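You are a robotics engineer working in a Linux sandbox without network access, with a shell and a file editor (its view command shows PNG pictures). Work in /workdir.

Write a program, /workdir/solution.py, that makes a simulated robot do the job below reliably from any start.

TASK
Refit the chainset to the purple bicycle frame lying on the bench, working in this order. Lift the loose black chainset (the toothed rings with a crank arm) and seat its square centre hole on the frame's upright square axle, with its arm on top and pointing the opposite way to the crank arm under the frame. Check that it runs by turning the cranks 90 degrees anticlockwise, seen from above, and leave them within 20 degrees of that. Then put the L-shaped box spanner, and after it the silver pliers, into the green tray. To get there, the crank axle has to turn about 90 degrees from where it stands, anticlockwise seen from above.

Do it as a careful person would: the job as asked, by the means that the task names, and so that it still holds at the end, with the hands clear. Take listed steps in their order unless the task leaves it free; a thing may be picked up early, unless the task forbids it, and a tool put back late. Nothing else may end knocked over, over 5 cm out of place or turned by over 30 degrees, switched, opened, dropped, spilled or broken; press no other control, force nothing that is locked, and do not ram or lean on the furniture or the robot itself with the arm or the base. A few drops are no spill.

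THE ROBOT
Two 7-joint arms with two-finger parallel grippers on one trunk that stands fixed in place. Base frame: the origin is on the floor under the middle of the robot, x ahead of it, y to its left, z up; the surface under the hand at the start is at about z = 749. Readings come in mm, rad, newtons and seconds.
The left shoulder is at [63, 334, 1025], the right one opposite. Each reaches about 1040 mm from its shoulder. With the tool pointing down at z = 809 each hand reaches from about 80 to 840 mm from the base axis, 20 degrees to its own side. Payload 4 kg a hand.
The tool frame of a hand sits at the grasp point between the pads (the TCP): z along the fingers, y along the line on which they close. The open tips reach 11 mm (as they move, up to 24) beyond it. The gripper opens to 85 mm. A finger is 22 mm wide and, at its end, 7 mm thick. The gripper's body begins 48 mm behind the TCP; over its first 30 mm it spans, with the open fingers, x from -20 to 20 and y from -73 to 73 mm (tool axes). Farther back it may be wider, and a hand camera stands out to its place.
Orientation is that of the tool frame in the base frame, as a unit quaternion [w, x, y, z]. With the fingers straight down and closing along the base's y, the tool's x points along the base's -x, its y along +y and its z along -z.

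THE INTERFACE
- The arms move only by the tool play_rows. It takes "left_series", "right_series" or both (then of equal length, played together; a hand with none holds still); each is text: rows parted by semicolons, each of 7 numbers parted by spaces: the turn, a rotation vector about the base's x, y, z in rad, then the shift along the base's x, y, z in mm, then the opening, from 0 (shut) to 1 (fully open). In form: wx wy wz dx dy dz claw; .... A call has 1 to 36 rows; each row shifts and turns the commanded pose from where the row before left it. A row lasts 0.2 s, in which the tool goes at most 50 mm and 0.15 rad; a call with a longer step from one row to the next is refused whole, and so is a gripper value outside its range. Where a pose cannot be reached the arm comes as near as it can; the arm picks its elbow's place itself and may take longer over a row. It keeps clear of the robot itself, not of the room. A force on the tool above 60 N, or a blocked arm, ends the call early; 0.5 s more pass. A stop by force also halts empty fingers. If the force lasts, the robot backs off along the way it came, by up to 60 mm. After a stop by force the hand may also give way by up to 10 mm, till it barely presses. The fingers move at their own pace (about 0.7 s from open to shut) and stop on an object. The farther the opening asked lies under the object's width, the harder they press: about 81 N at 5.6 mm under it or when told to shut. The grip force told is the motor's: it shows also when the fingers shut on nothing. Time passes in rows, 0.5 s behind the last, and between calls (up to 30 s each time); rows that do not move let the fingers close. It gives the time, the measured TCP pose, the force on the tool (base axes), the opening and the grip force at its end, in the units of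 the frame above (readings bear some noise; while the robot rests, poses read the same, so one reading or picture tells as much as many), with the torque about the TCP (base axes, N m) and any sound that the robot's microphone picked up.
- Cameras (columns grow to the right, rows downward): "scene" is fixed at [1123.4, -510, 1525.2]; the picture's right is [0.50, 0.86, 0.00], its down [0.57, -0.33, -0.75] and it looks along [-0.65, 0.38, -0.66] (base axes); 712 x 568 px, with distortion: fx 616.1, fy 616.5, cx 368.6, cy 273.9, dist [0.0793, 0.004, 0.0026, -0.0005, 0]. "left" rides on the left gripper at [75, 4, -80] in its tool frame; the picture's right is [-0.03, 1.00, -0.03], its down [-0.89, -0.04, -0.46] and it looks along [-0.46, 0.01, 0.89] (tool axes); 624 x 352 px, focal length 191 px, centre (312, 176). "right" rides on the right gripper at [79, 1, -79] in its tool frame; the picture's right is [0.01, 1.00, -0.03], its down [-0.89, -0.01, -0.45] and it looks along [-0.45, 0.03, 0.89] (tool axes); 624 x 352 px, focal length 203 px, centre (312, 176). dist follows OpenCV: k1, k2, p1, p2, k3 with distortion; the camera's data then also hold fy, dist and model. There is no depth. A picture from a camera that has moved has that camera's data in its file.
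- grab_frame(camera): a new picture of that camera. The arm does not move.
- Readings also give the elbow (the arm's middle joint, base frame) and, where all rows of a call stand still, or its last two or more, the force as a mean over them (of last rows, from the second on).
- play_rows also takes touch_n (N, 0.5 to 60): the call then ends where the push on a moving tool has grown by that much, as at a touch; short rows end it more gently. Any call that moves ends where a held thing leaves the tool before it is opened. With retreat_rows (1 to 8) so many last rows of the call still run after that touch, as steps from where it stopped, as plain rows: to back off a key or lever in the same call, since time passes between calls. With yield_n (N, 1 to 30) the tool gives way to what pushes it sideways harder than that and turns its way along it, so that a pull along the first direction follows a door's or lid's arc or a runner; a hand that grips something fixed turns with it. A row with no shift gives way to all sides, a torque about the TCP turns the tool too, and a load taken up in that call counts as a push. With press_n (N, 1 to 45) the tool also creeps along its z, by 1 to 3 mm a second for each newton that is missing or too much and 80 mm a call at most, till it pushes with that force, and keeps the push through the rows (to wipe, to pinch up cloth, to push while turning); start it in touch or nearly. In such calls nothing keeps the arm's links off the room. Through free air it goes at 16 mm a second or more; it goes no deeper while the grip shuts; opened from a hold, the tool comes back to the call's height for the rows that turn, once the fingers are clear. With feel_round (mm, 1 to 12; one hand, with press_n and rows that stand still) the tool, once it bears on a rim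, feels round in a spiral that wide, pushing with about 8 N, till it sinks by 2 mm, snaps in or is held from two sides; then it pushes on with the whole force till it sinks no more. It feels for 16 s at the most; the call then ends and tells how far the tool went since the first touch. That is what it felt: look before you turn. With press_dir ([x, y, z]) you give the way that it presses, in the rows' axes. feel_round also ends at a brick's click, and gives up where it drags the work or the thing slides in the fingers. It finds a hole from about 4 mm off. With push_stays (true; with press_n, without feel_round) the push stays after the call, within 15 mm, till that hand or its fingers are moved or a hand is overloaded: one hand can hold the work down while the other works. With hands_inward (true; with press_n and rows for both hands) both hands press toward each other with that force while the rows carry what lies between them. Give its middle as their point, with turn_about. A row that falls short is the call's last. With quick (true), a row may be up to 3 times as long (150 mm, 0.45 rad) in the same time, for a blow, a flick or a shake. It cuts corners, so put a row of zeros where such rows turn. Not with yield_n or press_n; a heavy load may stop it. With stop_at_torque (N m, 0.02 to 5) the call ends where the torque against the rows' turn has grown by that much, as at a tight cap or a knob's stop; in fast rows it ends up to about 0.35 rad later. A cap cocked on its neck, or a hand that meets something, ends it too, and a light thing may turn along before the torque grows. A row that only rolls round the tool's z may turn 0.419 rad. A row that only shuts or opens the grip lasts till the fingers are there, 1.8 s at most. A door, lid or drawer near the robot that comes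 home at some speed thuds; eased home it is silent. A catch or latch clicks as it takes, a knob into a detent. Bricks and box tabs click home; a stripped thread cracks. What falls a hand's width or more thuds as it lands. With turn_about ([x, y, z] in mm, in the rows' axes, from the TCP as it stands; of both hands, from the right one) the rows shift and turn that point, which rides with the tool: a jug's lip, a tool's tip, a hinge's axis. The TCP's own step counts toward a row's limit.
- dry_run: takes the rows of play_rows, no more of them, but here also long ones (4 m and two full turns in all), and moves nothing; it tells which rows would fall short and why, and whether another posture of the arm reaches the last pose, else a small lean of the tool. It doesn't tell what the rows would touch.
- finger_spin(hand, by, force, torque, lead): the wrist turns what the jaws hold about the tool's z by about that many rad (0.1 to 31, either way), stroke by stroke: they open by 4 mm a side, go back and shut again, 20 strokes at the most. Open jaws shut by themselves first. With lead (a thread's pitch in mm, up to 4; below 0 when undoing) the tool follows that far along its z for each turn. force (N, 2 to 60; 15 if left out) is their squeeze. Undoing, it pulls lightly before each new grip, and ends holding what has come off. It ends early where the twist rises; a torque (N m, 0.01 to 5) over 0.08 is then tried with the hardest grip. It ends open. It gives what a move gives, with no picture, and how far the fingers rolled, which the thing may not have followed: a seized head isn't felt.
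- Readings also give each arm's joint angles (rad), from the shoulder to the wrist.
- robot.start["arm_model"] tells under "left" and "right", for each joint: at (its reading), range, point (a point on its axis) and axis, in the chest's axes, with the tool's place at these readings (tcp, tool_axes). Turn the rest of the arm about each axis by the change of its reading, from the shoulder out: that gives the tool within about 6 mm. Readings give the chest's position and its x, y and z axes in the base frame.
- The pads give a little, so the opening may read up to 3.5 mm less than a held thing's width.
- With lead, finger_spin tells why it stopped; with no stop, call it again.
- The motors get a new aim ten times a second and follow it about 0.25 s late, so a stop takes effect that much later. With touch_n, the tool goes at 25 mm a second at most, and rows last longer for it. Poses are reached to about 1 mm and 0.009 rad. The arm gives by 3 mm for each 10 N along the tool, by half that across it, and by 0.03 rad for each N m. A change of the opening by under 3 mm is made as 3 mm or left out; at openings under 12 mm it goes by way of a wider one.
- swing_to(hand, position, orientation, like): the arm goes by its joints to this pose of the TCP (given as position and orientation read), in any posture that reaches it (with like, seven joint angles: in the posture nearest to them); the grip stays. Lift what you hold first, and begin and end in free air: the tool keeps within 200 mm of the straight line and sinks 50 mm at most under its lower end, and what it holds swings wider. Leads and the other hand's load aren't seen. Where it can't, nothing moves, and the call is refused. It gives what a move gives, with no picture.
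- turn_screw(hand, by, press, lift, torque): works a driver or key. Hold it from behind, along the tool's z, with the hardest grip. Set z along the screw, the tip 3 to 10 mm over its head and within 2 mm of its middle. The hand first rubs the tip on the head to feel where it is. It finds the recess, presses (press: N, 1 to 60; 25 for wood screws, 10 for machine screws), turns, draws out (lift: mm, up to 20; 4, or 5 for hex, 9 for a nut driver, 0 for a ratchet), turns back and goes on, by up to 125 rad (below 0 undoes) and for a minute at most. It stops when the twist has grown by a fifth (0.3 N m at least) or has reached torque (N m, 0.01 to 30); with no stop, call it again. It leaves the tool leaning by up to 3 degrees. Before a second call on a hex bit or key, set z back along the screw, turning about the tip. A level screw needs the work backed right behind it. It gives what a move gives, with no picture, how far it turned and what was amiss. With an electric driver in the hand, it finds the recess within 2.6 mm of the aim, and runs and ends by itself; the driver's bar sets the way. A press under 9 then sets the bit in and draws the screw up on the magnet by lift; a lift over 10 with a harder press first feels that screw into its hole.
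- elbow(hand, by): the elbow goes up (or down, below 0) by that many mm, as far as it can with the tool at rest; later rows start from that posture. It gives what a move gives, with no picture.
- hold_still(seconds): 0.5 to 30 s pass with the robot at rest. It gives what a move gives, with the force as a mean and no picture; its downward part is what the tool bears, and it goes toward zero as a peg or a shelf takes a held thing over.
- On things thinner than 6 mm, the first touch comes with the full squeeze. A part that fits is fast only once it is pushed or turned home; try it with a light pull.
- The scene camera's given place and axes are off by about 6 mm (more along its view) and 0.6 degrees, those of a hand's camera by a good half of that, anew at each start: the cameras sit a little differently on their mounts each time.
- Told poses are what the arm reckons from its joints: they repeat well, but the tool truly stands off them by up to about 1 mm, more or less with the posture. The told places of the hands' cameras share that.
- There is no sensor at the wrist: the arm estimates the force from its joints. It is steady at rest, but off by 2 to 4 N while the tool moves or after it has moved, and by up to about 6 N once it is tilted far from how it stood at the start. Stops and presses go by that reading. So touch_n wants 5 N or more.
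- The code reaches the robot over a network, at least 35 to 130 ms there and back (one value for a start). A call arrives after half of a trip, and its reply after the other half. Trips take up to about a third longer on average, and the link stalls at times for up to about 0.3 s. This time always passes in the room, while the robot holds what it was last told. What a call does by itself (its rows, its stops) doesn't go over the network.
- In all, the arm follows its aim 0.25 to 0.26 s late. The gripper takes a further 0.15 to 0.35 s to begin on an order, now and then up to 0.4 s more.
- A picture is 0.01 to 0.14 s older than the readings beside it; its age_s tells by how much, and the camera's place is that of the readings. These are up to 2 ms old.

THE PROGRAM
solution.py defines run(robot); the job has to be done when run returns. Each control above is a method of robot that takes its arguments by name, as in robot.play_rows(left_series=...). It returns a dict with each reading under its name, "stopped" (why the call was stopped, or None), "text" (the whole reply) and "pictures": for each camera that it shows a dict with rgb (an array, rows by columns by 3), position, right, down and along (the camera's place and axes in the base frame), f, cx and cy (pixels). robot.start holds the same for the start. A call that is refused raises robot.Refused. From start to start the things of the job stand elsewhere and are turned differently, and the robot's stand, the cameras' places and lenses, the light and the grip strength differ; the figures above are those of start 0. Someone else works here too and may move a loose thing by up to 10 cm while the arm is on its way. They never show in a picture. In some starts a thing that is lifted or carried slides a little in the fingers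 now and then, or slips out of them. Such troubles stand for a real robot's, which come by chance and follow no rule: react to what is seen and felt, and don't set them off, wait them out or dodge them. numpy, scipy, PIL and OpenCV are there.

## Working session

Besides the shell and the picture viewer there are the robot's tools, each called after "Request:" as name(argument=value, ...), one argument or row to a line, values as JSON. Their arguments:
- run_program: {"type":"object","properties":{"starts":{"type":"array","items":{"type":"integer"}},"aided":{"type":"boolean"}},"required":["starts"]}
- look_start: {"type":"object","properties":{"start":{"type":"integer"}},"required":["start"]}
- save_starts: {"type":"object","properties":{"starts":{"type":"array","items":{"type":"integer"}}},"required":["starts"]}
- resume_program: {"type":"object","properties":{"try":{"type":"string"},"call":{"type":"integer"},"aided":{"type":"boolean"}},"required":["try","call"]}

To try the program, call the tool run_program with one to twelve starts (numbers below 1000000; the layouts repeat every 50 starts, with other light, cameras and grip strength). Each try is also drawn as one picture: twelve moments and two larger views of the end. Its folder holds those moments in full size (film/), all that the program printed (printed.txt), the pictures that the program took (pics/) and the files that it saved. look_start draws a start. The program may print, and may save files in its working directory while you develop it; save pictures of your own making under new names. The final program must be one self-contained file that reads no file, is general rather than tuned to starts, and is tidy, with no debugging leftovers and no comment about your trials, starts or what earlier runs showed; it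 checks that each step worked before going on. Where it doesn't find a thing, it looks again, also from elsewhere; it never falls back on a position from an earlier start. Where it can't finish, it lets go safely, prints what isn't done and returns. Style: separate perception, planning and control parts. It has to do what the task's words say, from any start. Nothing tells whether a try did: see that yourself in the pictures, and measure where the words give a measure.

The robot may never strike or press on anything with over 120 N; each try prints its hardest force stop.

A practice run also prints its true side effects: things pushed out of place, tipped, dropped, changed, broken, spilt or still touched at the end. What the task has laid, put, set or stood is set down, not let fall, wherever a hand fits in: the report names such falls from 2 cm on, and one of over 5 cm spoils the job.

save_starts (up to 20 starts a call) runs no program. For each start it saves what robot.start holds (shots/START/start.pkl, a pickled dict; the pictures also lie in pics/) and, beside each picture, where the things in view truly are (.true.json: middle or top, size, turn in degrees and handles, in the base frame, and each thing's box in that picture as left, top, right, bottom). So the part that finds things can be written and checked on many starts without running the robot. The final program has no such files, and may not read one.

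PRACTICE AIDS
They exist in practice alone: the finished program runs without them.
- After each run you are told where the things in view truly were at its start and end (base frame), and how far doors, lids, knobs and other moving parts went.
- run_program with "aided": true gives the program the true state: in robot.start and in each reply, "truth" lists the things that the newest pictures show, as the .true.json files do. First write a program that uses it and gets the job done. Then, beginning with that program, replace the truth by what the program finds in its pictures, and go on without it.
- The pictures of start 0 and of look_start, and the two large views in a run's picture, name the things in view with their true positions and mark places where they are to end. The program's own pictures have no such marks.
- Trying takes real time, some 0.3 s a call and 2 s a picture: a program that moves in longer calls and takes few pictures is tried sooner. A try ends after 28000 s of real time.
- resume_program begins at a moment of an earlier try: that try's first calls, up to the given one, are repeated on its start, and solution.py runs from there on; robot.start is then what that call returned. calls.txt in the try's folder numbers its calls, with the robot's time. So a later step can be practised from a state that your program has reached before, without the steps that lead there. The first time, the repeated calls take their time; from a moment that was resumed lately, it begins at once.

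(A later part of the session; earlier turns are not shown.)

```bash
cd /workdir && wc -l src/* && cat src/a_geometry.py src/b_shapes.py
```

```text
   93 src/a_geometry.py
  220 src/b_shapes.py
  327 src/c_perception.py
  220 src/d_planning.py
  147 src/e_control.py
  391 src/f_job.py
   55 src/z_dev.py
 1453 total
"""Refit a chainset to a bicycle frame, give the cranks a quarter turn and put two tools away.

The parts of this file: geometry, shapes, perception, planning, control and the job itself.
Lengths are in mm and angles in degrees, in the robot's base frame unless said otherwise.
"""
import contextlib
import itertools
from collections import namedtuple

import cv2
import numpy as np
from scipy.ndimage import map_coordinates
from scipy.spatial import ConvexHull
from scipy.spatial.distance import cdist
from scipy.spatial.transform import Rotation

# ======================================================================================
# Geometry
# ======================================================================================

UP = np.array([0.0, 0.0, 1.0])


def wrap(angle):
    return (angle + 180.0) % 360.0 - 180.0


def direction(angle):
    return np.array([np.cos(np.radians(angle)), np.sin(np.radians(angle)), 0.0])


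def bearing(vector):
    return float(np.degrees(np.arctan2(vector[1], vector[0])))


def rotation(vector):
    """The matrix of a rotation vector given in rad."""
    return Rotation.from_rotvec(vector).as_matrix()


def about_z(angle):
    c, s, _ = direction(angle)
    return np.array([[c, -s, 0.0], [s, c, 0.0], [0.0, 0.0, 1.0]])


def tool_axes(heading, tilt=0.0):
    """Fingers down with the camera's side toward `heading`, leaning that way by `tilt`."""
    c, s, _ = direction(tilt)
    return about_z(heading) @ np.array([[c, 0.0, s], [0.0, -1.0, 0.0], [s, 0.0, -c]])


class Pose:
    """A place and a set of axes."""

    def __init__(self, position, axes=None):
        self.p = np.array(position, float)
        self.R = np.eye(3) if axes is None else axes

    def __matmul__(self, other):
        return Pose(self.p + self.R @ other.p, self.R @ other.R)

    def inverse(self):
        return Pose(-self.R.T @ self.p, self.R.T)

    def apply(self, points):
        return np.asarray(points, float) @ self.R.T + self.p

    def shifted(self, shift):
        return Pose(self.p + shift, self.R)

    def at_height(self, z):
        return Pose([self.p[0], self.p[1], z], self.R)

    def turn_to(self, other):
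        """The rotation vector, in rad, that takes these axes to the other's."""
        return Rotation.from_matrix(other.R @ self.R.T).as_rotvec()

    def is_near(self, other, distance, angle):
        return (np.linalg.norm(other.p - self.p) <= distance
                and np.degrees(np.linalg.norm(self.turn_to(other))) <= angle)

    @property
    def yaw(self):
        return bearing(self.R[:, 0])

    @property
    def slope(self):
        return float(np.degrees(np.arccos(np.clip(abs(self.R[2, 2]), 0.0, 1.0))))


HALF_TURN = Pose([0.0, 0.0, 0.0], about_z(180))


# ======================================================================================
# Shapes: what the things look like from above, each in its own frame
# ======================================================================================

# A stretch of outline: points, and normals that point to the side where `channel` is higher.
# An edge that is not `signed` may have either side brighter, as on polished steel.
Edge = namedtuple("Edge", "points normals channel signed")
# A shape's parts are edges; one of which less than `least_shown` is in view counts as partly missing.
Shape = namedtuple("Shape", "parts reach least_shown")


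def circle(radius, z, angles, centre=(0.0, 0.0)):
    normals = np.array([direction(a) for a in angles])
    return normals * radius + [centre[0], centre[1], z], normals


def line(corners, spacing):
    """Even samples along a polyline of (x, y, z, ...) rows, with normals to its right."""
    corners = np.array(corners, float)
    steps = np.diff(corners[:, :2], axis=0)
    marks = np.r_[0.0, np.cumsum(np.linalg.norm(steps, axis=1))]
    count = max(1, round(marks[-1] / spacing))
    along = (np.arange(count) + 0.5) * marks[-1] / count
    samples = np.stack([np.interp(along, marks, column) for column in corners.T], axis=1)
    normals = [direction(bearing(steps[k - 1]) - 90.0) for k in np.searchsorted(marks, along)]
    return samples, np.array(normals)


def joined(*outlines):
    return tuple(np.vstack(arrays) for arrays in zip(*outlines))


def tube(spine, spacing):
    """Both sides of a tube whose spine is a list of (x, y, z, radius)."""
    samples, normals = line(spine, spacing)
    return joined(*[(samples[:, :3] + side * normals * samples[:, 3:], side * normals)
                    for side in (1, -1)])


def rectangle(half_x, half_y, z, corner, spacing):
    sides = []
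    for angle, out, half in zip((0, 90, 180, 270), (half_x, half_y) * 2, (half_y, half_x) * 2):
        side = line([(out, corner - half, z), (out, half - corner, z)], spacing)
        sides.append([array @ about_z(angle).T for array in side])
    return joined(*sides)


def mirrored(outline):
    return tuple(array * [1, -1, 1] for array in outline)


def darker(outline):
    return Edge(outline[0], outline[1], "light", True)


def richer(outline, channel):
    return Edge(outline[0], -outline[1], channel, True)


def steel(outline):
    return richer(outline, "cool")


def either(outline):
    return Edge(outline[0], outline[1], "light", False)


def together(*edges):
    return Edge(*joined(*[edge[:2] for edge in edges]), *edges[0][2:])


def balls(*spines):
    """Spheres, as rows of (x, y, z, radius), that fill tubes with these spines."""
    return np.vstack([np.linspace(a, b, 2 + int(np.linalg.norm(np.subtract(a, b)) / 14))
                      for spine in spines for a, b in zip(spine, spine[1:])])


def placed(spheres, pose):
    return np.c_[pose.apply(spheres[:, :3]), spheres[:, 3]]


def shape(least_shown=0.45, **parts):
    reach = max(np.linalg.norm(edge.points[:, :2], axis=1).max() for edge in parts.values())
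    return Shape(parts, reach, least_shown)


# The frame, from the middle of the axle's top. The x axis points away from the bench's edge.
AXLE_HEIGHT = 190.0
FRAME_TUBES = {
    "down": [(30, -9, -77, 18), (125, -48, -77, 28), (400, -167, -77, 28)],
    "link": [(20, 18, -80, 15), (176, 145, -80, 15)],
    "seat": [(286, -80, -77, 18), (310, 50, -77, 20), (301, 180, -77, 20)],
    "upper_stay": [(30, 68, -60, 11), (-5, 125, -58, 12), (-31, 200, -55, 12), (-83, 385, -55, 10)],
}
FRAME_EXTRAS = [
    [(30, 68, -110, 12), (-25, 170, -140, 12), (-70, 300, -165, 12), (-108, 430, -180, 14)],
    [(176, 145, -62, 12), (-85, 445, -55, 14), (-140, 496, -42, 22), (-208, 532, -50, 28)],
    [(-150, 490, -42, 22), (-200, 495, -45, 26), (-204, 452, -62, 26)],
    [(-7, 337, -39, 6), (-30, 490, -35, 6), (-100, 545, -35, 6), (-172, 528, -37, 14)],
    [(0, 0, -170, 24), (0, 0, -20, 24)],
]
FRAME = shape(**{name: richer(tube(spine, 14), "purple") for name, spine in FRAME_TUBES.items()})
FRAME_BODY = balls(*FRAME_TUBES.values(), *FRAME_EXTRAS)

# The axle's square end, and the crank under the frame with x along its arm.
AXLE = shape(end=together(darker(rectangle(4.0, 4.0, 0, 0.8, 0.9)), richer(rectangle(5.75, 5.75, 0, 1.2, 1.3), "light")),
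             cup=either(circle(22.5, -35.1, range(0, 360, 12))))
LOWER_CRANK_SIDES = tube([(60, 0, -151, 13), (146, 0, -149, 10.5)], 5)
LOWER_CRANK = shape(shade=darker(LOWER_CRANK_SIDES), hue=steel(LOWER_CRANK_SIDES))
LOWER_CRANK_BODY = balls([(0, 0, -158, 18), (163, 0, -153, 15)])

# The chainset, from the middle of the hub's top, with x along its arm.
HUB_WIDTH = 36.0
HUB_DEPTH = 33.0
RING_FACE_DEPTH = 9.0
RING_RADIUS = 101.3
CRANK_ARM = [(102, 0, 5, 13.5), (128, 0, 8, 12.6), (156, 0, 10, 11.5)]
CRANK_LENGTH = 170.0
STUD_ANGLES = (59.2, 131.2, 203.2, 275.2)


def studs(pitch_radius, z, radius):
    return joined(*[circle(radius, z, range(0, 360, 45), pitch_radius * direction(angle))
                    for angle in STUD_ANGLES])


GAP_ANGLES = [a for a in range(20, 335, 4) if min(abs(a - s) for s in STUD_ANGLES) > 6]
RING = shape(guard=darker(circle(RING_RADIUS, -11.0, range(16, 345, 4))),
             gap=richer(circle(92.4, -15.6, GAP_ANGLES), "light"))
BOLTS = richer(studs(87.2, -7.15, 3.57), "light")
RIVETS = richer(studs(48.1, -11.2, 2.28), "light")
CHAINSET_FAR = shape(**RING.parts, bolts=BOLTS, rivets=RIVETS, arm=darker(joined(
    tube(CRANK_ARM, 4), circle(15.0, 12, range(-110, 111, 20), (CRANK_LENGTH, 0)))))
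CLOSE_PARTS = {"ring": together(*RING.parts.values()), "studs": together(BOLTS, RIVETS)}
CHAINSET_NEAR = shape(0.25, **CLOSE_PARTS, hole=either(rectangle(6.13, 6.13, 0, 1.2, 1.0)))
CHAINSET_SEATED = shape(0.25, **CLOSE_PARTS, bore=darker(rectangle(4.0, 4.0, -1.5, 0.8, 0.9)))
CHAINSET_BODY = balls([(0, 0, -15, 18), (CRANK_LENGTH, 0, 5, 16)],
                      [(*(91 * direction(a))[:2], -15, 11) for a in range(0, 361, 15)],
                      [(*(55 * direction(a))[:2], -20, 14) for a in range(0, 361, 30)])

# The tray and the tools, from the surface that they lie on, with x along them.
TRAY_HALF = np.array([170.0, 85.0])
TRAY_HEIGHT = 40.0
TRAY_FLOOR = 3.0
TRAY_WALL = 6.0
TRAY = shape(rim=richer(rectangle(*TRAY_HALF, TRAY_HEIGHT - 2, 12, 7), "green"))
LONG_SIDES = tube([(end * (TRAY_HALF[0] - 20), 0, TRAY_HEIGHT - 2, TRAY_HALF[1]) for end in (-1, 1)], 5)
TRAY_NEAR = shape(0.3, hue=richer(LONG_SIDES, "green"), shade=darker(LONG_SIDES))

PLIERS_HANDLE = tube([(-126, 16.4, 5, 4.5), (-110, 18.2, 5, 4.5), (-92, 17.9, 5, 4.5),
                      (-72, 13.8, 5, 4.5), (-50, 7.5, 5, 4.5)], 6)
PLIERS_NECK = line([(-13, 5, 5), (-31, 7, 5), (-50, 12, 5)], 5)
PLIERS_JAW = line([(62, 6.5, 8), (58, 9.5, 8), (46.5, 14.3, 8), (31, 17.6, 8), (16, 16.9, 8),
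                   (2, 12.2, 8), (-5, 11, 8), (-10, 6.5, 8)], 4)
PLIERS_PIVOT = np.array([3.0, 0.0, 0.0])


def pliers(opened):
    """The pliers with their joint opened by so many degrees more than in the outlines."""
    def swung(outline, angle):
        return (outline[0] - PLIERS_PIVOT) @ about_z(angle).T + PLIERS_PIVOT, outline[1] @ about_z(angle).T

    handle, jaw = swung(joined(PLIERS_HANDLE, PLIERS_NECK), -opened / 2), swung(PLIERS_JAW, opened / 2)
    return shape(left=steel(handle), right=steel(mirrored(handle)), head=steel(joined(jaw, mirrored(jaw))))


SPANNER_OUTLINES = {
    "shaft": tube([(-58, 0, 15, 7), (80, 0, 15, 7)], 7),
    "socket": joined(tube([(88, 0, 15, 10.5), (112, 0, 15, 10.5)], 5),
                     line([(116, -7, 15), (116, 7, 15)], 3)),
    "bend": tube([(-60, 0, 16, 7), (-68, 2, 16, 7), (-75, 7, 16, 7), (-78, 15, 16, 7),
                  (-79, 30, 17, 7)], 5),
    "leg": joined(tube([(-79, 34, 18, 9.5), (-79, 48, 18, 9.5)], 4),
                  line([(-73, 52, 18), (-85, 52, 18)], 3)),
}
SPANNER = shape(**{name: steel(part) for name, part in SPANNER_OUTLINES.items()})
SPANNER_FLIPPED = shape(**{name: steel(mirrored(part)) for name, part in SPANNER_OUTLINES.items()})

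# `grip` is where along the tool the fingers take it, `width` how thick it is there.
Tool = namedtuple("Tool", "name shapes grip width")
BOX_SPANNER = Tool("box spanner", (SPANNER, SPANNER_FLIPPED), 0.0, 19.0)
SILVER_PLIERS = Tool("pliers", tuple(pliers(opened) for opened in (0, -3, -6, 4, 10, 18)), -20.0, 16.0)


def on_green(tool):
    """A tool as it looks on the tray's floor."""
    return tool._replace(shapes=[shape(**{name: edge._replace(channel="pale") for name, edge in model.parts.items()})
                                 for model in tool.shapes])


def tool_body(model):
    points = np.vstack([edge.points for edge in model.parts.values()])[::3]
    return np.c_[points, np.full(len(points), 4.0)]


# The hand, a little open, in the tool frame: fingers, wrist, camera and the camera's bracket.
FINGERTIPS = np.array([(0, 23, 10, 12), (0, -23, 10, 12)], float)
HAND_BODY = np.vstack([FINGERTIPS] + [
    [(0, side * 26, -12, 14), (0, side * 38, -38, 22), (0, side * 42, -66, 26),
     (55, side * 25, -170, 28)] for side in (1, -1)] + [
    [(0, 0, z, 47) for z in range(-95, -320, -30)], [(70, 0, -85, 25), (50, 0, -120, 25)]])


def fingertip_reach(opening):
    """How far the fingertips stand beyond the TCP; they swing forward as they close."""
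    return np.sqrt(57.15 ** 2 - (opening / 2 - 5.3) ** 2) - 33.15


def gripper_blocks(opening):
    """Convex blocks, as corner points in the tool frame, that cover the gripper."""
    half, tip = opening / 2, fingertip_reach(opening)
    sections = [[(14, half - 2, half + 12, tip + 2), (14, half - 2, half + 14, tip - 42)],
                [(16, half - 2, half + 20, tip - 40), (21, half - 6, half + 32, tip - 66)],
                [(21, half - 6, half + 32, tip - 64), (21, 0, 70, -100)],
                [(34, 0, 40, -62), (38, 0, 42, -90)]]
    return [np.array([(sx * x, side * y, z) for x, inner, outer, z in block
                      for sx in (1, -1) for y in (inner, outer)])
            for block in sections for side in (1, -1)]
```

```bash
cd /workdir && cat src/c_perception.py
```

```text
# ======================================================================================
# Perception
# ======================================================================================

Sighting = namedtuple("Sighting", "pose score shape")
SLIDE = (0, 1, 5)
SLIDE_AND_RISE = (0, 1, 2, 5)
ALL_WAYS = (0, 1, 2, 3, 4, 5)
BENCH_GUESS = 749.0


def ramp(values, low, high):
    return np.clip((values - low) / (high - low), 0.0, 1.0)


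def colour_channels(rgb):
    """Brightness and hues, scaled so that a clear edge is a step of about 1 or more."""
    red, green, blue = cv2.split(cv2.GaussianBlur(rgb, (0, 0), 0.8))
    total = red + green + blue + 30.0
    return {"light": np.sqrt(cv2.GaussianBlur(rgb.mean(axis=2), (0, 0), 0.6) + 4.0),
            "purple": 3.0 * ramp((blue - green) / total, 0.02, 0.09),
            "green": 3.0 * ramp((green - red) / total, 0.04, 0.11),
            "pale": 15.0 * (red - green) / total + 0.5 * np.sqrt(red + 4.0),
            "cool": 30.0 * (blue - np.maximum(red, green)) / total}


class View:
    """One picture with its camera's geometry and a mask of what is not hidden in it."""

    def __init__(self, picture, correction=(0.0, 0.0, 0.0), scale=1.0):
        self.origin = np.array(picture["position"], float) + correction
        self.axes = np.array([picture["right"], picture["down"], picture["along"]], float)
        self.focal = scale * np.array([picture["f"], picture.get("fy", picture["f"])], float)
        self.centre = scale * (np.array([picture["cx"], picture["cy"]], float) + 0.5) - 0.5
        self.distortion = picture.get("dist")
        self.channels = colour_channels(cv2.resize(np.asarray(picture["rgb"], np.float32), None, fx=scale, fy=scale,
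                                                   interpolation=cv2.INTER_AREA))
        self.clear = np.zeros(self.channels["light"].shape, np.uint8)
        self.clear[2:-2, 2:-2] = 1

    def project(self, points):
        local = (np.asarray(points, float) - self.origin) @ self.axes.T
        flat = local[..., :2] / np.maximum(local[..., 2:], 1.0)
        if self.distortion is not None:
            k1, k2, p1, p2 = self.distortion[:4]
            x, y = flat[..., :1], flat[..., 1:]
            r2 = x * x + y * y
            flat = flat * (1 + k1 * r2 + k2 * r2 ** 2 + 2 * (p1 * y + p2 * x)) + r2 * [p2, p1]
        return np.clip(flat * self.focal + self.centre, -1e4, 1e4)

    def hide(self, blocks):
        """Mask out what lies behind these convex blocks."""
        for corners in blocks:
            corners = corners[(corners - self.origin) @ self.axes[2] > 5.0]
            if len(corners) > 2:
                hull = cv2.convexHull(np.round(self.project(corners)).astype(np.int32))
                cv2.fillConvexPoly(self.clear, hull, 0)

    def sample(self, channel, pixels, order=1):
        return map_coordinates(self.channels[channel], [pixels[..., 1], pixels[..., 0]],
                               order=order, mode="nearest")

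    def shows(self, pixels):
        return map_coordinates(self.clear, [pixels[..., 1], pixels[..., 0]], order=0) > 0

    def trace(self, edge, pose):
        """Where an edge falls in the picture, and its unit normals there."""
        points, normals = pose.apply(edge.points), edge.normals @ pose.R.T
        pixels = self.project(points)
        along = self.project(points + np.cross(pose.R[:, 2], normals)) - pixels
        across = along[:, ::-1] * [1, -1] / (np.linalg.norm(along, axis=1, keepdims=True) + 1e-9)
        outward = ((self.project(points + normals) - pixels) * across).sum(axis=1, keepdims=True)
        return pixels, np.where(outward < 0, -across, across)


def plane_grid(xs, ys):
    return np.stack(np.meshgrid(xs, ys, [0.0], indexing="ij"), axis=-1)[:, :, 0]


def edge_directions(gradient, signed, softness):
    """Gradients (complex) cut to about unit length; unsigned ones have their angle doubled."""
    size = np.abs(gradient) + 1e-9
    return (gradient / size) ** (1 if signed else 2) * size / np.hypot(size, softness)


def edge_field(views, grid, channel, signed):
    """Edge directions on a flat grid of points, averaged over the views that show them."""
    total, count = 0.0, 0.0
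    for view in views:
        pixels = view.project(grid)
        plan = cv2.GaussianBlur(view.sample(channel, pixels), (0, 0), 0.8)
        shown = cv2.erode(view.shows(pixels).astype(np.uint8), np.ones((3, 3), np.uint8))
        along_x, along_y = np.gradient(plan)
        total = total + shown * edge_directions(along_x + 1j * along_y, signed, 0.15)
        count = count + shown
    return (total / np.maximum(count, 1.0)).astype(np.complex64)


def scan(views, model, plane, half_size, step, yaws, count=1):
    """The poses in a patch of a plane at which the model's outline fits the views best."""
    margin = int(model.reach / step) + 2
    cells = [2 * int(half / step) + 1 for half in half_size]
    xs, ys = [(np.arange(n + 2 * margin) - n // 2 - margin) * step for n in cells]
    grid, fields, responses = plane_grid(xs, ys), {}, {}

    def response(edge, z, angle):
        layer = (edge.channel, edge.signed, 4 * step * round(z / (4 * step)))
        sector = round(angle * (1 if edge.signed else 2) / 22.5) % 16
        if layer not in fields:
            fields[layer] = edge_field(views, plane.apply(grid + layer[2] * UP), *layer[:2])
        if (layer, sector) not in responses:
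            c, s, _ = 100 * direction(22.5 * sector)
            responses[layer, sector] = (c * fields[layer].real + s * fields[layer].imag).astype(np.int8)
        return responses[layer, sector]

    best, best_yaw = np.full(cells, -np.inf), np.zeros(cells)
    for yaw in yaws:
        score = np.zeros(cells, np.int16)
        for edge in model.parts.values():
            offsets = np.round(edge.points @ about_z(yaw).T / step).astype(int) + margin
            angles = np.degrees(np.arctan2(edge.normals[:, 1], edge.normals[:, 0])) + yaw
            for (i, j, _), z, angle in zip(offsets.tolist(), edge.points[:, 2].tolist(), angles.tolist()):
                score += response(edge, z, angle)[i:i + cells[0], j:j + cells[1]]
        best_yaw[score > best] = yaw
        best = np.maximum(best, score)

    poses = []
    for _ in range(count):
        i, j = np.unravel_index(best.argmax(), best.shape)
        poses.append(plane @ Pose([xs[i + margin], ys[j + margin], 0.0], about_z(best_yaw[i, j])))
        best[max(i - 15, 0):i + 16, max(j - 15, 0):j + 16] = -np.inf
    return poses


def edge_offsets(view, edge, pixels, normals, reach):
    """For each outline point: how many pixels away the picture's edge lies, and its weight."""
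    steps = np.arange(-reach - 0.5, reach + 0.6, 0.25)
    profile = view.sample(edge.channel, pixels[:, None] + normals[:, None] * steps[:, None], order=2)
    slope, steps = profile[:, 4:] - profile[:, :-4], steps[2:-2]
    slope = slope if edge.signed else np.abs(slope)
    peak = (slope * (1 - 0.4 * (steps / (reach + 1)) ** 2)).argmax(axis=1)
    near = np.abs(np.arange(len(steps)) - peak[:, None]) <= 3
    peak = np.where(near, slope, -np.inf).argmax(axis=1)
    inside = (peak > 0) & (peak < len(steps) - 1)
    peak = np.clip(peak, 1, len(steps) - 2)
    before, top, after = (slope[np.arange(len(peak)), peak + k] for k in (-1, 0, 1))
    fine = np.clip(0.5 * (before - after) / np.minimum(before - 2 * top + after, -1e-6), -1, 1)
    offsets = steps[peak] + 0.25 * fine
    shown = view.shows(pixels) & view.shows(pixels + normals * offsets[:, None])
    return offsets, ramp(top, 0.08, 0.4) * inside * shown


def refine(views, model, pose, freedoms, reaches):
    """Move the pose until the outline lies on the edges, looking ever fewer pixels aside."""
    freedoms = list(freedoms)
    units = np.array([1.0, 1.0, 1.0] + [1.0 / model.reach] * 3)
    for reach in reaches:
        slopes, offsets, weights = [], [], []
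        for view, edge in itertools.product(views, model.parts.values()):
            pixels, normals = view.trace(edge, pose)
            offset, weight = edge_offsets(view, edge, pixels, normals, reach)
            points = pose.apply(edge.points)
            moved = [view.project(points + twist[:3] + np.cross(twist[3:], points - pose.p))
                     for twist in np.diag(units)[freedoms]]
            slopes.append(((np.array(moved) - pixels) * normals).sum(axis=2).T)
            offsets.append(offset)
            weights.append(weight)
        slopes, offsets, weights = np.vstack(slopes), np.hstack(offsets), np.hstack(weights)
        change = np.zeros(len(freedoms))
        for tolerance in reach * np.array([0.6, 0.4, 0.25, 0.18, 0.18]):
            trust = weights / (1 + ((offsets - slopes @ change) / tolerance) ** 2)
            normal = slopes.T @ (slopes * trust[:, None]) + 0.02 * np.eye(len(freedoms))
            change = np.linalg.solve(normal, slopes.T @ (trust * offsets))
        twist = np.zeros(6)
        twist[freedoms] = change * units[freedoms]
        pose = Pose(pose.p + twist[:3], rotation(twist[3:]) @ pose.R)
    return pose


def part_scores(views, model, pose):
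    """For each part of the model, how well the views bear it out: 0 not at all, 1 fully."""
    scores = {}
    for name, edge in model.parts.items():
        total, shown_count = 0.0, 0.0
        for view in views:
            pixels, normals = view.trace(edge, pose)
            spots = pixels + normals * np.array([-0.6, 0.0, 0.6])[:, None, None]
            across, along = [view.sample(edge.channel, spots + way) - view.sample(edge.channel, spots - way)
                             for way in (normals, normals[:, ::-1] * [1, -1])]
            match = edge_directions(across + 1j * along, edge.signed, 0.3).real.max(axis=0)
            shown = view.shows(pixels)
            total += match[shown].sum()
            shown_count += shown.sum()
        scores[name] = total / max(shown_count, model.least_shown * len(edge.points))
    return scores


def judge(views, model, pose):
    """A sighting scores well only if every part of the model is borne out."""
    scores = list(part_scores(views, model, pose).values())
    return Sighting(pose, 0.6 * np.mean(scores) + 0.4 * min(scores), model)


def best_of(sightings):
    return max(sightings, key=lambda sighting: sighting.score)


def locate(views, model, plane, half_size, step, yaws, freedoms, count=3):
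    poses = scan(views, model, plane, half_size, step, yaws, count)
    return best_of(judge(views, model, refine(views, model, pose, freedoms, (4, 3, 2, 2)))
                   for pose in poses)


def locate_anywhere(view, model, height, step, yaws, freedoms, count=3):
    """Search all of the bench that the arms can reach and that the view may show."""
    middle = np.clip(view.origin[1], -250.0, 250.0)
    return locate([view], model, Pose([560.0, middle, height]), (360, 560), step, yaws, freedoms, count)


def credible(sighting, least):
    return sighting if sighting.score >= least else None


def see_frame(view):
    height = BENCH_GUESS + AXLE_HEIGHT
    return credible(locate_anywhere(view, FRAME, height, 4, range(0, 360, 2), SLIDE_AND_RISE, 2), 0.3)


def lower_crank_score(views, flat):
    """How well the views show the crank under the frame pointing about as this flat faces."""
    poses = [flat @ Pose([0, 0, 0], about_z(aside)) for aside in np.arange(-10, 10.5, 0.5)]
    return np.mean([best_of(judge([view], LOWER_CRANK, pose) for pose in poses).score for view in views])


def see_axle(views, frame):
    """The top of the axle, turned so that x is the flat that faces along the lower crank."""
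    square = best_of(locate(views, AXLE, frame.shifted(rise * UP), (24, 24), 0.7, range(0, 90, 5),
                            SLIDE_AND_RISE, 1) for rise in range(-30, 31, 6))
    flats = [square.pose @ Pose([0, 0, 0], about_z(angle)) for angle in range(0, 360, 90)]
    crank = best_of(Sighting(flat, lower_crank_score(views, flat), AXLE) for flat in flats)
    return credible(square, 0.5) and credible(crank, 0.62)


def settle_chainset(view, model, guess, yaws):
    """Fit the ring, then its turn; if it doesn't fit as guessed, try it leaning every way."""
    def fit(pose, freedoms):
        pose = refine([view], RING, pose, freedoms, (8, 6, 4, 3, 2))
        pose = scan([view], model, pose, (4, 4), 1.3, yaws)[0]
        return judge([view], model, refine([view], model, pose, ALL_WAYS, (3, 2, 2, 1.5, 1.5)))

    sighting = fit(guess, (0, 1, 2))
    for lean in (0.25, 0.5):
        if sighting.score < 0.75:
            sighting = best_of([sighting] + [fit(guess @ Pose([0, 0, 0], rotation(lean * direction(way))), range(5))
                                             for way in range(0, 360, 60)])
    return sighting


def see_chainset(view, bench):
    rings = [locate_anywhere(view, RING, bench + HUB_DEPTH + rise, 3, [0], (0, 1, 2), 2)
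             for rise in range(-10, 171, 15)]
    sightings = []
    while rings and len(sightings) < 3 and not any(sighting.score > 0.75 for sighting in sightings):
        guess = best_of(rings).pose
        sightings.append(settle_chainset(view, CHAINSET_FAR, guess, np.arange(0, 360, 1.5)))
        rings = [ring for ring in rings if not ring.pose.is_near(guess, 40, 180)]
    return credible(best_of(sightings), 0.55)


def see_chainset_closely(view, model, expected):
    """The chainset's pose to a fraction of a millimetre, from just above its hub.

    If it isn't just where expected, it is sought higher and lower, and dipping as it may in the jaws.
    """
    def fit(pose):
        return judge([view], model, refine([view], model, pose, ALL_WAYS, (4, 3, 2, 2, 1.5, 1.5)))

    sighting = fit(expected)
    guesses = [(rise, 0) for rise in range(-24, 25, 3)] + list(itertools.product((0, -3, -6), (-3, 3, 6, 9, 12, 16)))
    for rise, dip in sorted(guesses, key=lambda guess: abs(guess[0]) + abs(guess[1])):
        if part_scores([view], model, sighting.pose)["studs"] > 0.9:
            break
        guess = Pose(expected.p + rise * UP, rotation(-np.radians(dip) * view.axes[0]) @ expected.R)
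        sighting = best_of([sighting, fit(scan([view], model, guess, (24, 24), 1.2, np.arange(-9, 10, 1.5))[0])])
    return credible(sighting, 0.55)


def see_tray(view, bench):
    return credible(locate_anywhere(view, TRAY, bench, 3, range(0, 180, 2), SLIDE, 1), 0.5)


def see_tray_closely(view, known):
    """The tray from just above it, where its long sides show but its ends may not."""
    pose, score, model = locate([view], TRAY_NEAR, known, (0, 120), 2, range(-30, 31), SLIDE, 1)
    lengthwise = pose.R[:, 0] * (pose.R[:, 0] @ (known.p - pose.p))
    return credible(Sighting(pose.shifted(lengthwise), score, model), 0.3)


def see_tool(view, tool, bench):
    return credible(best_of(locate_anywhere(view, model, bench, 2, range(0, 360, 3), SLIDE, 4)
                            for model in tool.shapes), 0.68)


def see_tool_in_tray(view, tool, tray):
    return credible(best_of(locate([view], model, tray.shifted(TRAY_FLOOR * UP), TRAY_HALF, 2, range(0, 360, 3), SLIDE)
                            for model in on_green(tool).shapes), 0.7)


def see_tool_closely(view, tool, expected):
    """The tool on the surface where it is expected: its direction is surer than its distance."""
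    pose, score, model = best_of(locate([view], model, expected, (110, 110), 2, range(-45, 46, 3), freedoms, 2)
                                 for model in tool.shapes for freedoms in (SLIDE, SLIDE_AND_RISE))
    ray = pose.p - view.origin
    return credible(Sighting(pose.shifted(ray * (expected.p[2] - pose.p[2]) / ray[2]), score, model), 0.55)


def see_clutter(view, middle):
    """Spheres on all that is hidden or stands out by its hue, on the bench round a bare middle."""
    grid = plane_grid(np.arange(-240, 241, 3), np.arange(-390, 391, 3)) + middle + 8 * UP
    pixels = view.project(grid)
    hue = cv2.GaussianBlur(view.sample("cool", pixels), (0, 0), 1.0)
    bare = np.median(hue[np.linalg.norm(grid - middle, axis=2) < 110])
    odd = (hue > bare + 0.55) | (view.sample("green", pixels) > 1.5) | ~view.shows(pixels)
    spots = np.unique(12 * np.round(grid[odd] / 12), axis=0)
    return np.c_[spots, np.full(len(spots), 6.0)]
```

```bash
cd /workdir && cat src/d_planning.py src/e_control.py
```

```text
# ======================================================================================
# Planning
# ======================================================================================

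SHOULDERS = {"left": np.array([60.0, 330.0, 1025.0]), "right": np.array([60.0, -330.0, 1025.0])}
UPPER_ARM, FOREARM, HAND_LENGTH = 420.0, 315.0, 310.0
WRIST_NEAREST, WRIST_FARTHEST = 275.0, 720.0
TWIST_LIMIT = 150.0
LEAST_CLEARANCE, AMPLE_CLEARANCE = 10.0, 35.0
HOVER = 90.0
HUB_GRIP_LIFT = 2.0
EASY_LEVERAGE = 1550.0


def wrist_offset(side, pose):
    return pose.p - HAND_LENGTH * pose.R[:, 2] - SHOULDERS[side]


def wrist_twist(side, pose):
    return wrap(pose.yaw - bearing(wrist_offset(side, pose)))


def reaches(side, *poses):
    return all(WRIST_NEAREST <= np.linalg.norm(wrist_offset(side, pose)) <= WRIST_FARTHEST
               and abs(wrist_twist(side, pose)) <= TWIST_LIMIT for pose in poses)


def reaches_down_to(side, pose):
    return reaches(side, pose, pose.shifted(HOVER * UP))


def drawn_in(side, pose):
    """The pose, moved level toward the shoulder as far as it takes to reach it."""
    offset = wrist_offset(side, pose)
    excess = np.hypot(*offset[:2]) - np.sqrt(WRIST_FARTHEST ** 2 - offset[2] ** 2)
    return pose.shifted(-max(excess, 0.0) * direction(bearing(offset)))


def interpolate(side, waypoints, pace):
    """Poses at most `pace` apart through the waypoints, turning the way that the wrist can."""
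    poses = [waypoints[0]]
    for start, goal in zip(waypoints, waypoints[1:]):
        swing = wrap(bearing(wrist_offset(side, goal)) - bearing(wrist_offset(side, start)))
        turn = swing + wrist_twist(side, goal) - wrist_twist(side, start)
        lean = Rotation.from_matrix(about_z(-turn) @ goal.R @ start.R.T).as_rotvec()
        angle = abs(np.radians(turn)) + np.linalg.norm(lean)
        count = int(np.ceil(max(np.linalg.norm(goal.p - start.p) / pace, angle / 0.14)))
        poses += [Pose(start.p + t * (goal.p - start.p), about_z(t * turn) @ rotation(t * lean) @ start.R)
                  for t in np.linspace(0, 1, count + 1)[1:]]
    return poses


def clearance(body, pose, obstacles, rise=0.0):
    """The least gap between two sets of spheres, as the body moves up from the pose by `rise`."""
    centres = pose.apply(body[:, :3])
    above = obstacles[:, 2] - centres[:, 2:]
    distances = np.hypot(cdist(centres[:, :2], obstacles[:, :2]), above - np.clip(above, 0.0, rise))
    return np.min(distances - obstacles[:, 3] - body[:, 3:], initial=np.inf)


def plan_gap(spheres, others):
    """The least gap between two sets of spheres, seen from above."""
    return (cdist(spheres[:, :2], others[:, :2]) - others[:, 3] - spheres[:, 3:]).min()


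def plan_route(side, start, goal, body, obstacles, heights):
    """Waypoints up, across and down, at the first of the heights at which there is room."""
    best_room, best_route = -np.inf, None
    at_ends = min(clearance(body, pose, obstacles) for pose in (start, goal))
    for height in heights:
        height = max(height, start.p[2], goal.p[2])
        rise, fall = (drawn_in(side, pose.at_height(height)) for pose in (start, goal))
        tightest = min(interpolate(side, [rise, fall], 20), key=lambda pose: clearance(body, pose, obstacles))
        for detour in (0, 40, 80, 120, 160):
            route = [rise, tightest.shifted([-detour, 0, 0]), fall, goal] if detour else [rise, fall, goal]
            if detour and not reaches(side, route[1]):
                continue
            room = min(clearance(body, pose, obstacles) for pose in interpolate(side, [start] + route, 20))
            if room >= min(AMPLE_CLEARANCE, at_ends - 2):
                return route
            if room > best_room:
                best_room, best_route = room, route
    return best_route if best_room >= min(LEAST_CLEARANCE, at_ends - 5) else None


def turned_about(pose, centre, angle):
    return Pose(centre + about_z(angle) @ (pose.p - centre), about_z(angle) @ pose.R)


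def leverage(side, pose):
    """How far elbow, wrist and TCP together stand out from the shoulder, whose load goes with it."""
    wrist = wrist_offset(side, pose)
    span, out = np.linalg.norm(wrist), np.hypot(*wrist[:2])
    bend = np.arccos(min((UPPER_ARM ** 2 + span ** 2 - FOREARM ** 2) / (2 * UPPER_ARM * span), 1.0))
    elbow = UPPER_ARM * np.cos(np.arctan2(wrist[2], out) + bend)
    return elbow + out + (pose.p - SHOULDERS[side]) @ direction(bearing(wrist))


def hub_grip(heading, tilt):
    """The hand in the chainset's frame, leaning, with the pads' corners on the sides of the hub."""
    axes = tool_axes(heading, tilt)
    corner = axes @ [-11.0, 0.0, fingertip_reach(HUB_WIDTH)]
    return Pose(-corner - (RING_FACE_DEPTH - HUB_GRIP_LIFT) * UP, axes)


def plan_hub_grip(chainset_poses, obstacles, carried):
    """The hand and grip that best hold the chainset in all these poses, or None."""
    options = []
    for side, way, skew, tilt in itertools.product(SHOULDERS, (0, 180), range(-30, 31, 5), range(18, 47, 4)):
        grip = hub_grip(way + skew, tilt)
        poses = [pose @ grip for pose in chainset_poses]
        if not reaches(side, *poses, *[pose.shifted(60 * UP) for pose in poses]):
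            continue
        if max(pose.slope for pose in poses) > 65:
            continue
        strain = max(leverage(side, pose) for pose in poses) - EASY_LEVERAGE if carried else 0.0
        room = min(clearance(HAND_BODY[len(FINGERTIPS):], pose.shifted(25 * UP), obstacles, 40) for pose in poses)
        options.append((max(strain, 0.0) + 2 * abs(tilt - 34) + 0.5 * abs(skew) + crowding(room), side, grip))
    return next((option[1:] for option in cheapest_first(options)), None)


def tool_grips(tool):
    """The hand in the tool's frame, with the fingertips just off the bench, either way round."""
    height = fingertip_reach(tool.width) + 1.5
    return [Pose([tool.grip, 0, height], tool_axes(heading)) for heading in (0, 180)]


def loaded_hand(load, grip):
    return np.vstack([HAND_BODY, placed(load, grip.inverse())])


def footprint(load, grip):
    return np.vstack([load, placed(FINGERTIPS, grip)])


def cheapest_first(options):
    return sorted((option for option in options if option[0] < np.inf), key=lambda option: option[0])


def crowding(room):
    return max(AMPLE_CLEARANCE - room, 0.0) ** 2 / 5 if room >= LEAST_CLEARANCE else np.inf


def tray_places(side, load, grip, tray, obstacles):
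    """The cost and pose of each place in the tray where this hand can lay what it holds."""
    obstacles = obstacles[(np.abs(tray.inverse().apply(obstacles[:, :3])[:, :2]) < TRAY_HALF + 90).all(axis=1)]
    body, places = loaded_hand(load, grip), []
    for yaw in (0, 180, 12, -12, 168, -168, 25, -25, 155, -155):
        turned = placed(footprint(load, grip), Pose([0, 0, 0], about_z(yaw)))
        low = (turned[:, 3:] - turned[:, :2]).max(axis=0) - TRAY_HALF + TRAY_WALL
        high = TRAY_HALF - TRAY_WALL - (turned[:, 3:] + turned[:, :2]).max(axis=0)
        for spot in itertools.product(range(-96, 97, 12), range(-45, 46, 5)):
            margin = min(*(spot - low), *(high - spot))
            if margin < 8:
                continue
            place = tray @ Pose([*spot, TRAY_FLOOR], about_z(yaw))
            if reaches_down_to(side, place @ grip):
                cost = (2 * max(16 - margin, 0) + 0.1 * abs(spot[0]) + 0.3 * abs(wrap(2 * yaw))
                        + crowding(clearance(body, place @ grip, obstacles, HOVER)))
                places.append((cost, place))
    return cheapest_first(places)


def plan_tray_place(side, load, grip, tray, obstacles, neighbours):
    """The cost and pose of the best place beside the other tool.

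    `neighbours` lists the cost and the spheres of each place where that one lies or may be laid.
    """
    best = (np.inf, None)
    for own_cost, place in tray_places(side, load, grip, tray, obstacles):
        tool, tips = placed(load, place), placed(FINGERTIPS, place @ grip)
        for other_cost, other in neighbours:
            if own_cost + other_cost >= best[0]:
                break
            cost = (own_cost + other_cost + 5 * np.clip(10 - plan_gap(tool, other), 0, 12)
                    + 10 * max(4 - plan_gap(tips, other), 0))
            best = (cost, place) if cost < best[0] else best
    return best


def places_to_keep_free(tool, tray, obstacles):
    """Where a tool may be laid later, in the form that plan_tray_place takes as neighbours."""
    load = tool_body(tool.shapes[0])
    places = cheapest_first(place for side, grip in itertools.product(SHOULDERS, tool_grips(tool))
                            for place in tray_places(side, load, grip, tray, obstacles))
    return [(cost, placed(load, place)) for cost, place in places[:400]]


def possible_picks(tool, pose, obstacles):
    """The cost, hand and grip of each way to take a tool where it lies."""
    picks = []
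    for side, grip in itertools.product(SHOULDERS, tool_grips(tool)):
        if reaches_down_to(side, pose @ grip):
            cost = crowding(clearance(HAND_BODY, pose @ grip, obstacles, HOVER))
            picks.append((cost + 0.03 * abs(wrist_twist(side, pose @ grip)), side, grip))
    return cheapest_first(picks)


def plan_handover_place(side, grip, tool, load, on_bench, clutter, obstacles):
    """The roomiest place that both hands reach, well inside the points known to be on the bench."""
    borders, options = ConvexHull(on_bench[:, :2], qhull_options="QJ").equations, []
    for x, y in itertools.product(range(260, 720, 20), range(-360, 361, 20)):
        margin = -(borders @ [x, y, 1]).max()
        for yaw in range(0, 360, 30) if margin > 0 else ():
            place = Pose([x, y, on_bench[0, 2]], about_z(yaw))
            if reaches_down_to(side, place @ grip):
                gap = plan_gap(placed(footprint(load, grip), place), clutter)
                options.append((max(130 - gap, 0) ** 2 + 4 * max(50 - margin, 0) ** 2, place))
    for _, place in cheapest_first(options):
        if (any(other != side and cost < 5 for cost, other, _ in possible_picks(tool, place, obstacles))
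                and clearance(loaded_hand(load, grip), place @ grip, obstacles, HOVER) > AMPLE_CLEARANCE):
            return place
    return None


def lies_in(tray, sighting):
    inside = (tray.inverse() @ sighting.pose).apply(tool_body(sighting.shape)[:, :3])
    return bool((np.abs(inside[:, :2]) < TRAY_HALF + 2).all())


# ======================================================================================
# Control
# ======================================================================================

FULLY_OPEN = 85.0
ROWS_PER_CALL = 36
STILL = np.zeros(6)


class Setback(Exception):
    """A step did not work out; it may on another try."""


class Hand:
    """One arm with its gripper and camera. Both hands share the dict of latest readings."""

    def __init__(self, robot, side, readings):
        self.robot, self.side, self.readings = robot, side, readings
        self.gap = FULLY_OPEN
        self.camera_error = np.zeros(3)
        self.taken_from = None
        self.sounds = ""

    def reading(self, name):
        return self.readings[f"{self.side}_{name}"]

    @property
    def pose(self):
        w, x, y, z = self.reading("orientation")
        return Pose(self.reading("position"), Rotation.from_quat([x, y, z, w]).as_matrix())

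    @property
    def opening(self):
        return self.reading("opening")

    @property
    def is_holding(self):
        return self.gap == 0 and self.opening > 4

    @property
    def is_contorted(self):
        """Whether the wrist is bent backward, or a joint that rolls is near the end of its range."""
        joints = np.degrees(self.reading("joint angles"))
        return joints[5] < 0 or (np.abs(joints[2::2]) > (110, 130, 170)).any()

    def look(self, scale=1.0):
        picture = self.robot.grab_frame(camera=self.side)["pictures"][self.side]
        view = View(picture, self.pose.R @ self.camera_error, scale)
        view.hide([self.pose.apply(block) for block in gripper_blocks(self.opening)])
        return view

    def true_up(self, shift):
        """Take it that what the camera sees from here truly lies this much farther on."""
        self.camera_error += self.pose.R.T @ shift

    def play(self, steps, **options):
        """Play steps of (turn, shift); returns why they were stopped, if they were."""
        rows = [" ".join(f"{value:.5f}" for value in (*step, self.gap / FULLY_OPEN)) for step in steps]
        for first in range(0, len(rows), ROWS_PER_CALL):
            series = {f"{self.side}_series": "; ".join(rows[first:first + ROWS_PER_CALL])}
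            try:
                reply = self.robot.play_rows(**series, **options)
            except self.robot.Refused as refusal:
                raise Setback(f"a move was refused: {refusal}") from refusal
            self.readings.update(reply)
            self.sounds += str(reply.get("heard", ""))
            if reply["stopped"]:
                return reply["stopped"]
        return None

    def follow(self, poses, **options):
        steps = [np.r_[a.turn_to(b), b.p - a.p] for a, b in zip(poses, poses[1:])]
        return self.play(steps + [STILL], **options)

    def move(self, *waypoints, pace=45.0):
        """Go through free air, and make sure of arriving."""
        for _ in range(3):
            stop = self.follow(interpolate(self.side, [self.pose, *waypoints], pace))
            if stop:
                raise Setback(f"the {self.side} arm stopped: {stop}")
            waypoints = waypoints[-1:]
            if self.pose.is_near(waypoints[0], 3.5, 1.5) or not self.pose.is_near(waypoints[0], 80, 40):
                break
        if not self.pose.is_near(waypoints[0], 8, 3):
            raise Setback(f"the {self.side} arm fell short of its goal")

    def swing(self, goal, posture):
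        """Go to a pose and leave the arm in a posture like the given one."""
        try:
            x, y, z, w = Rotation.from_matrix(goal.R).as_quat().tolist()
            self.readings.update(self.robot.swing_to(hand=self.side, position=goal.p.tolist(),
                                                     orientation=[w, x, y, z], like=list(posture)))
        except self.robot.Refused:
            pass
        if not self.pose.is_near(goal, 8, 3):
            self.move(goal)

    def unwind(self):
        """Roll the wrist to the middle of its range."""
        roll = self.reading("joint angles")[6] * (-1 if self.side == "left" else 1)
        count = int(abs(roll) / 0.35) + 1
        self.play([np.r_[self.pose.R[:, 2] * roll / count, 0, 0, 0]] * count)

    def rise(self, height, pace=30.0):
        self.move(drawn_in(self.side, self.pose.shifted(height * UP)), pace=pace)

    def touch_down(self, expected, force, beyond=30.0):
        """Go down, slowly near the expected pose, until something is felt; False if nothing is."""
        for threshold in (force, force + 4):
            slow_from = expected.at_height(min(self.pose.p[2], expected.p[2] + 9))
            poses = (interpolate(self.side, [self.pose, slow_from], 4.5)
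                     + interpolate(self.side, [slow_from, expected.shifted(-beyond * UP)], 2.0)[1:])
            was_holding = self.is_holding
            if not self.follow(poses, touch_n=threshold):
                return False
            if was_holding and not self.is_holding:
                raise Setback("the load left the fingers on the way down")
            if self.pose.p[2] < expected.p[2] + 8:
                break
        return True

    def press_down(self, force, seconds, **options):
        self.play([STILL] * round(5 * seconds), press_n=force, press_dir=[0, 0, -1], **options)

    def set_gap(self, gap):
        self.gap = gap
        self.play([STILL] * 2)

    def grasp(self, expected, gap, widths, lift):
        """Feel for the surface beside a thing with the open fingers, lift off it and shut them."""
        self.set_gap(gap)
        if not self.touch_down(expected.shifted(-lift * UP), 6):
            raise Setback("the fingers felt nothing where the thing was seen")
        self.play([np.r_[0, 0, 0, lift * UP]])
        self.set_gap(0)
        if not widths[0] <= self.opening <= widths[1]:
            raise Setback(f"the fingers shut to {self.opening:.0f} mm, which does not fit the thing")

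    def release(self):
        """Open just enough, and draw the fingers up and away."""
        self.taken_from = None
        if self.gap == 0:
            self.set_gap(min(self.opening + 16, FULLY_OPEN))
        self.rise(HOVER)
        self.set_gap(FULLY_OPEN)
```

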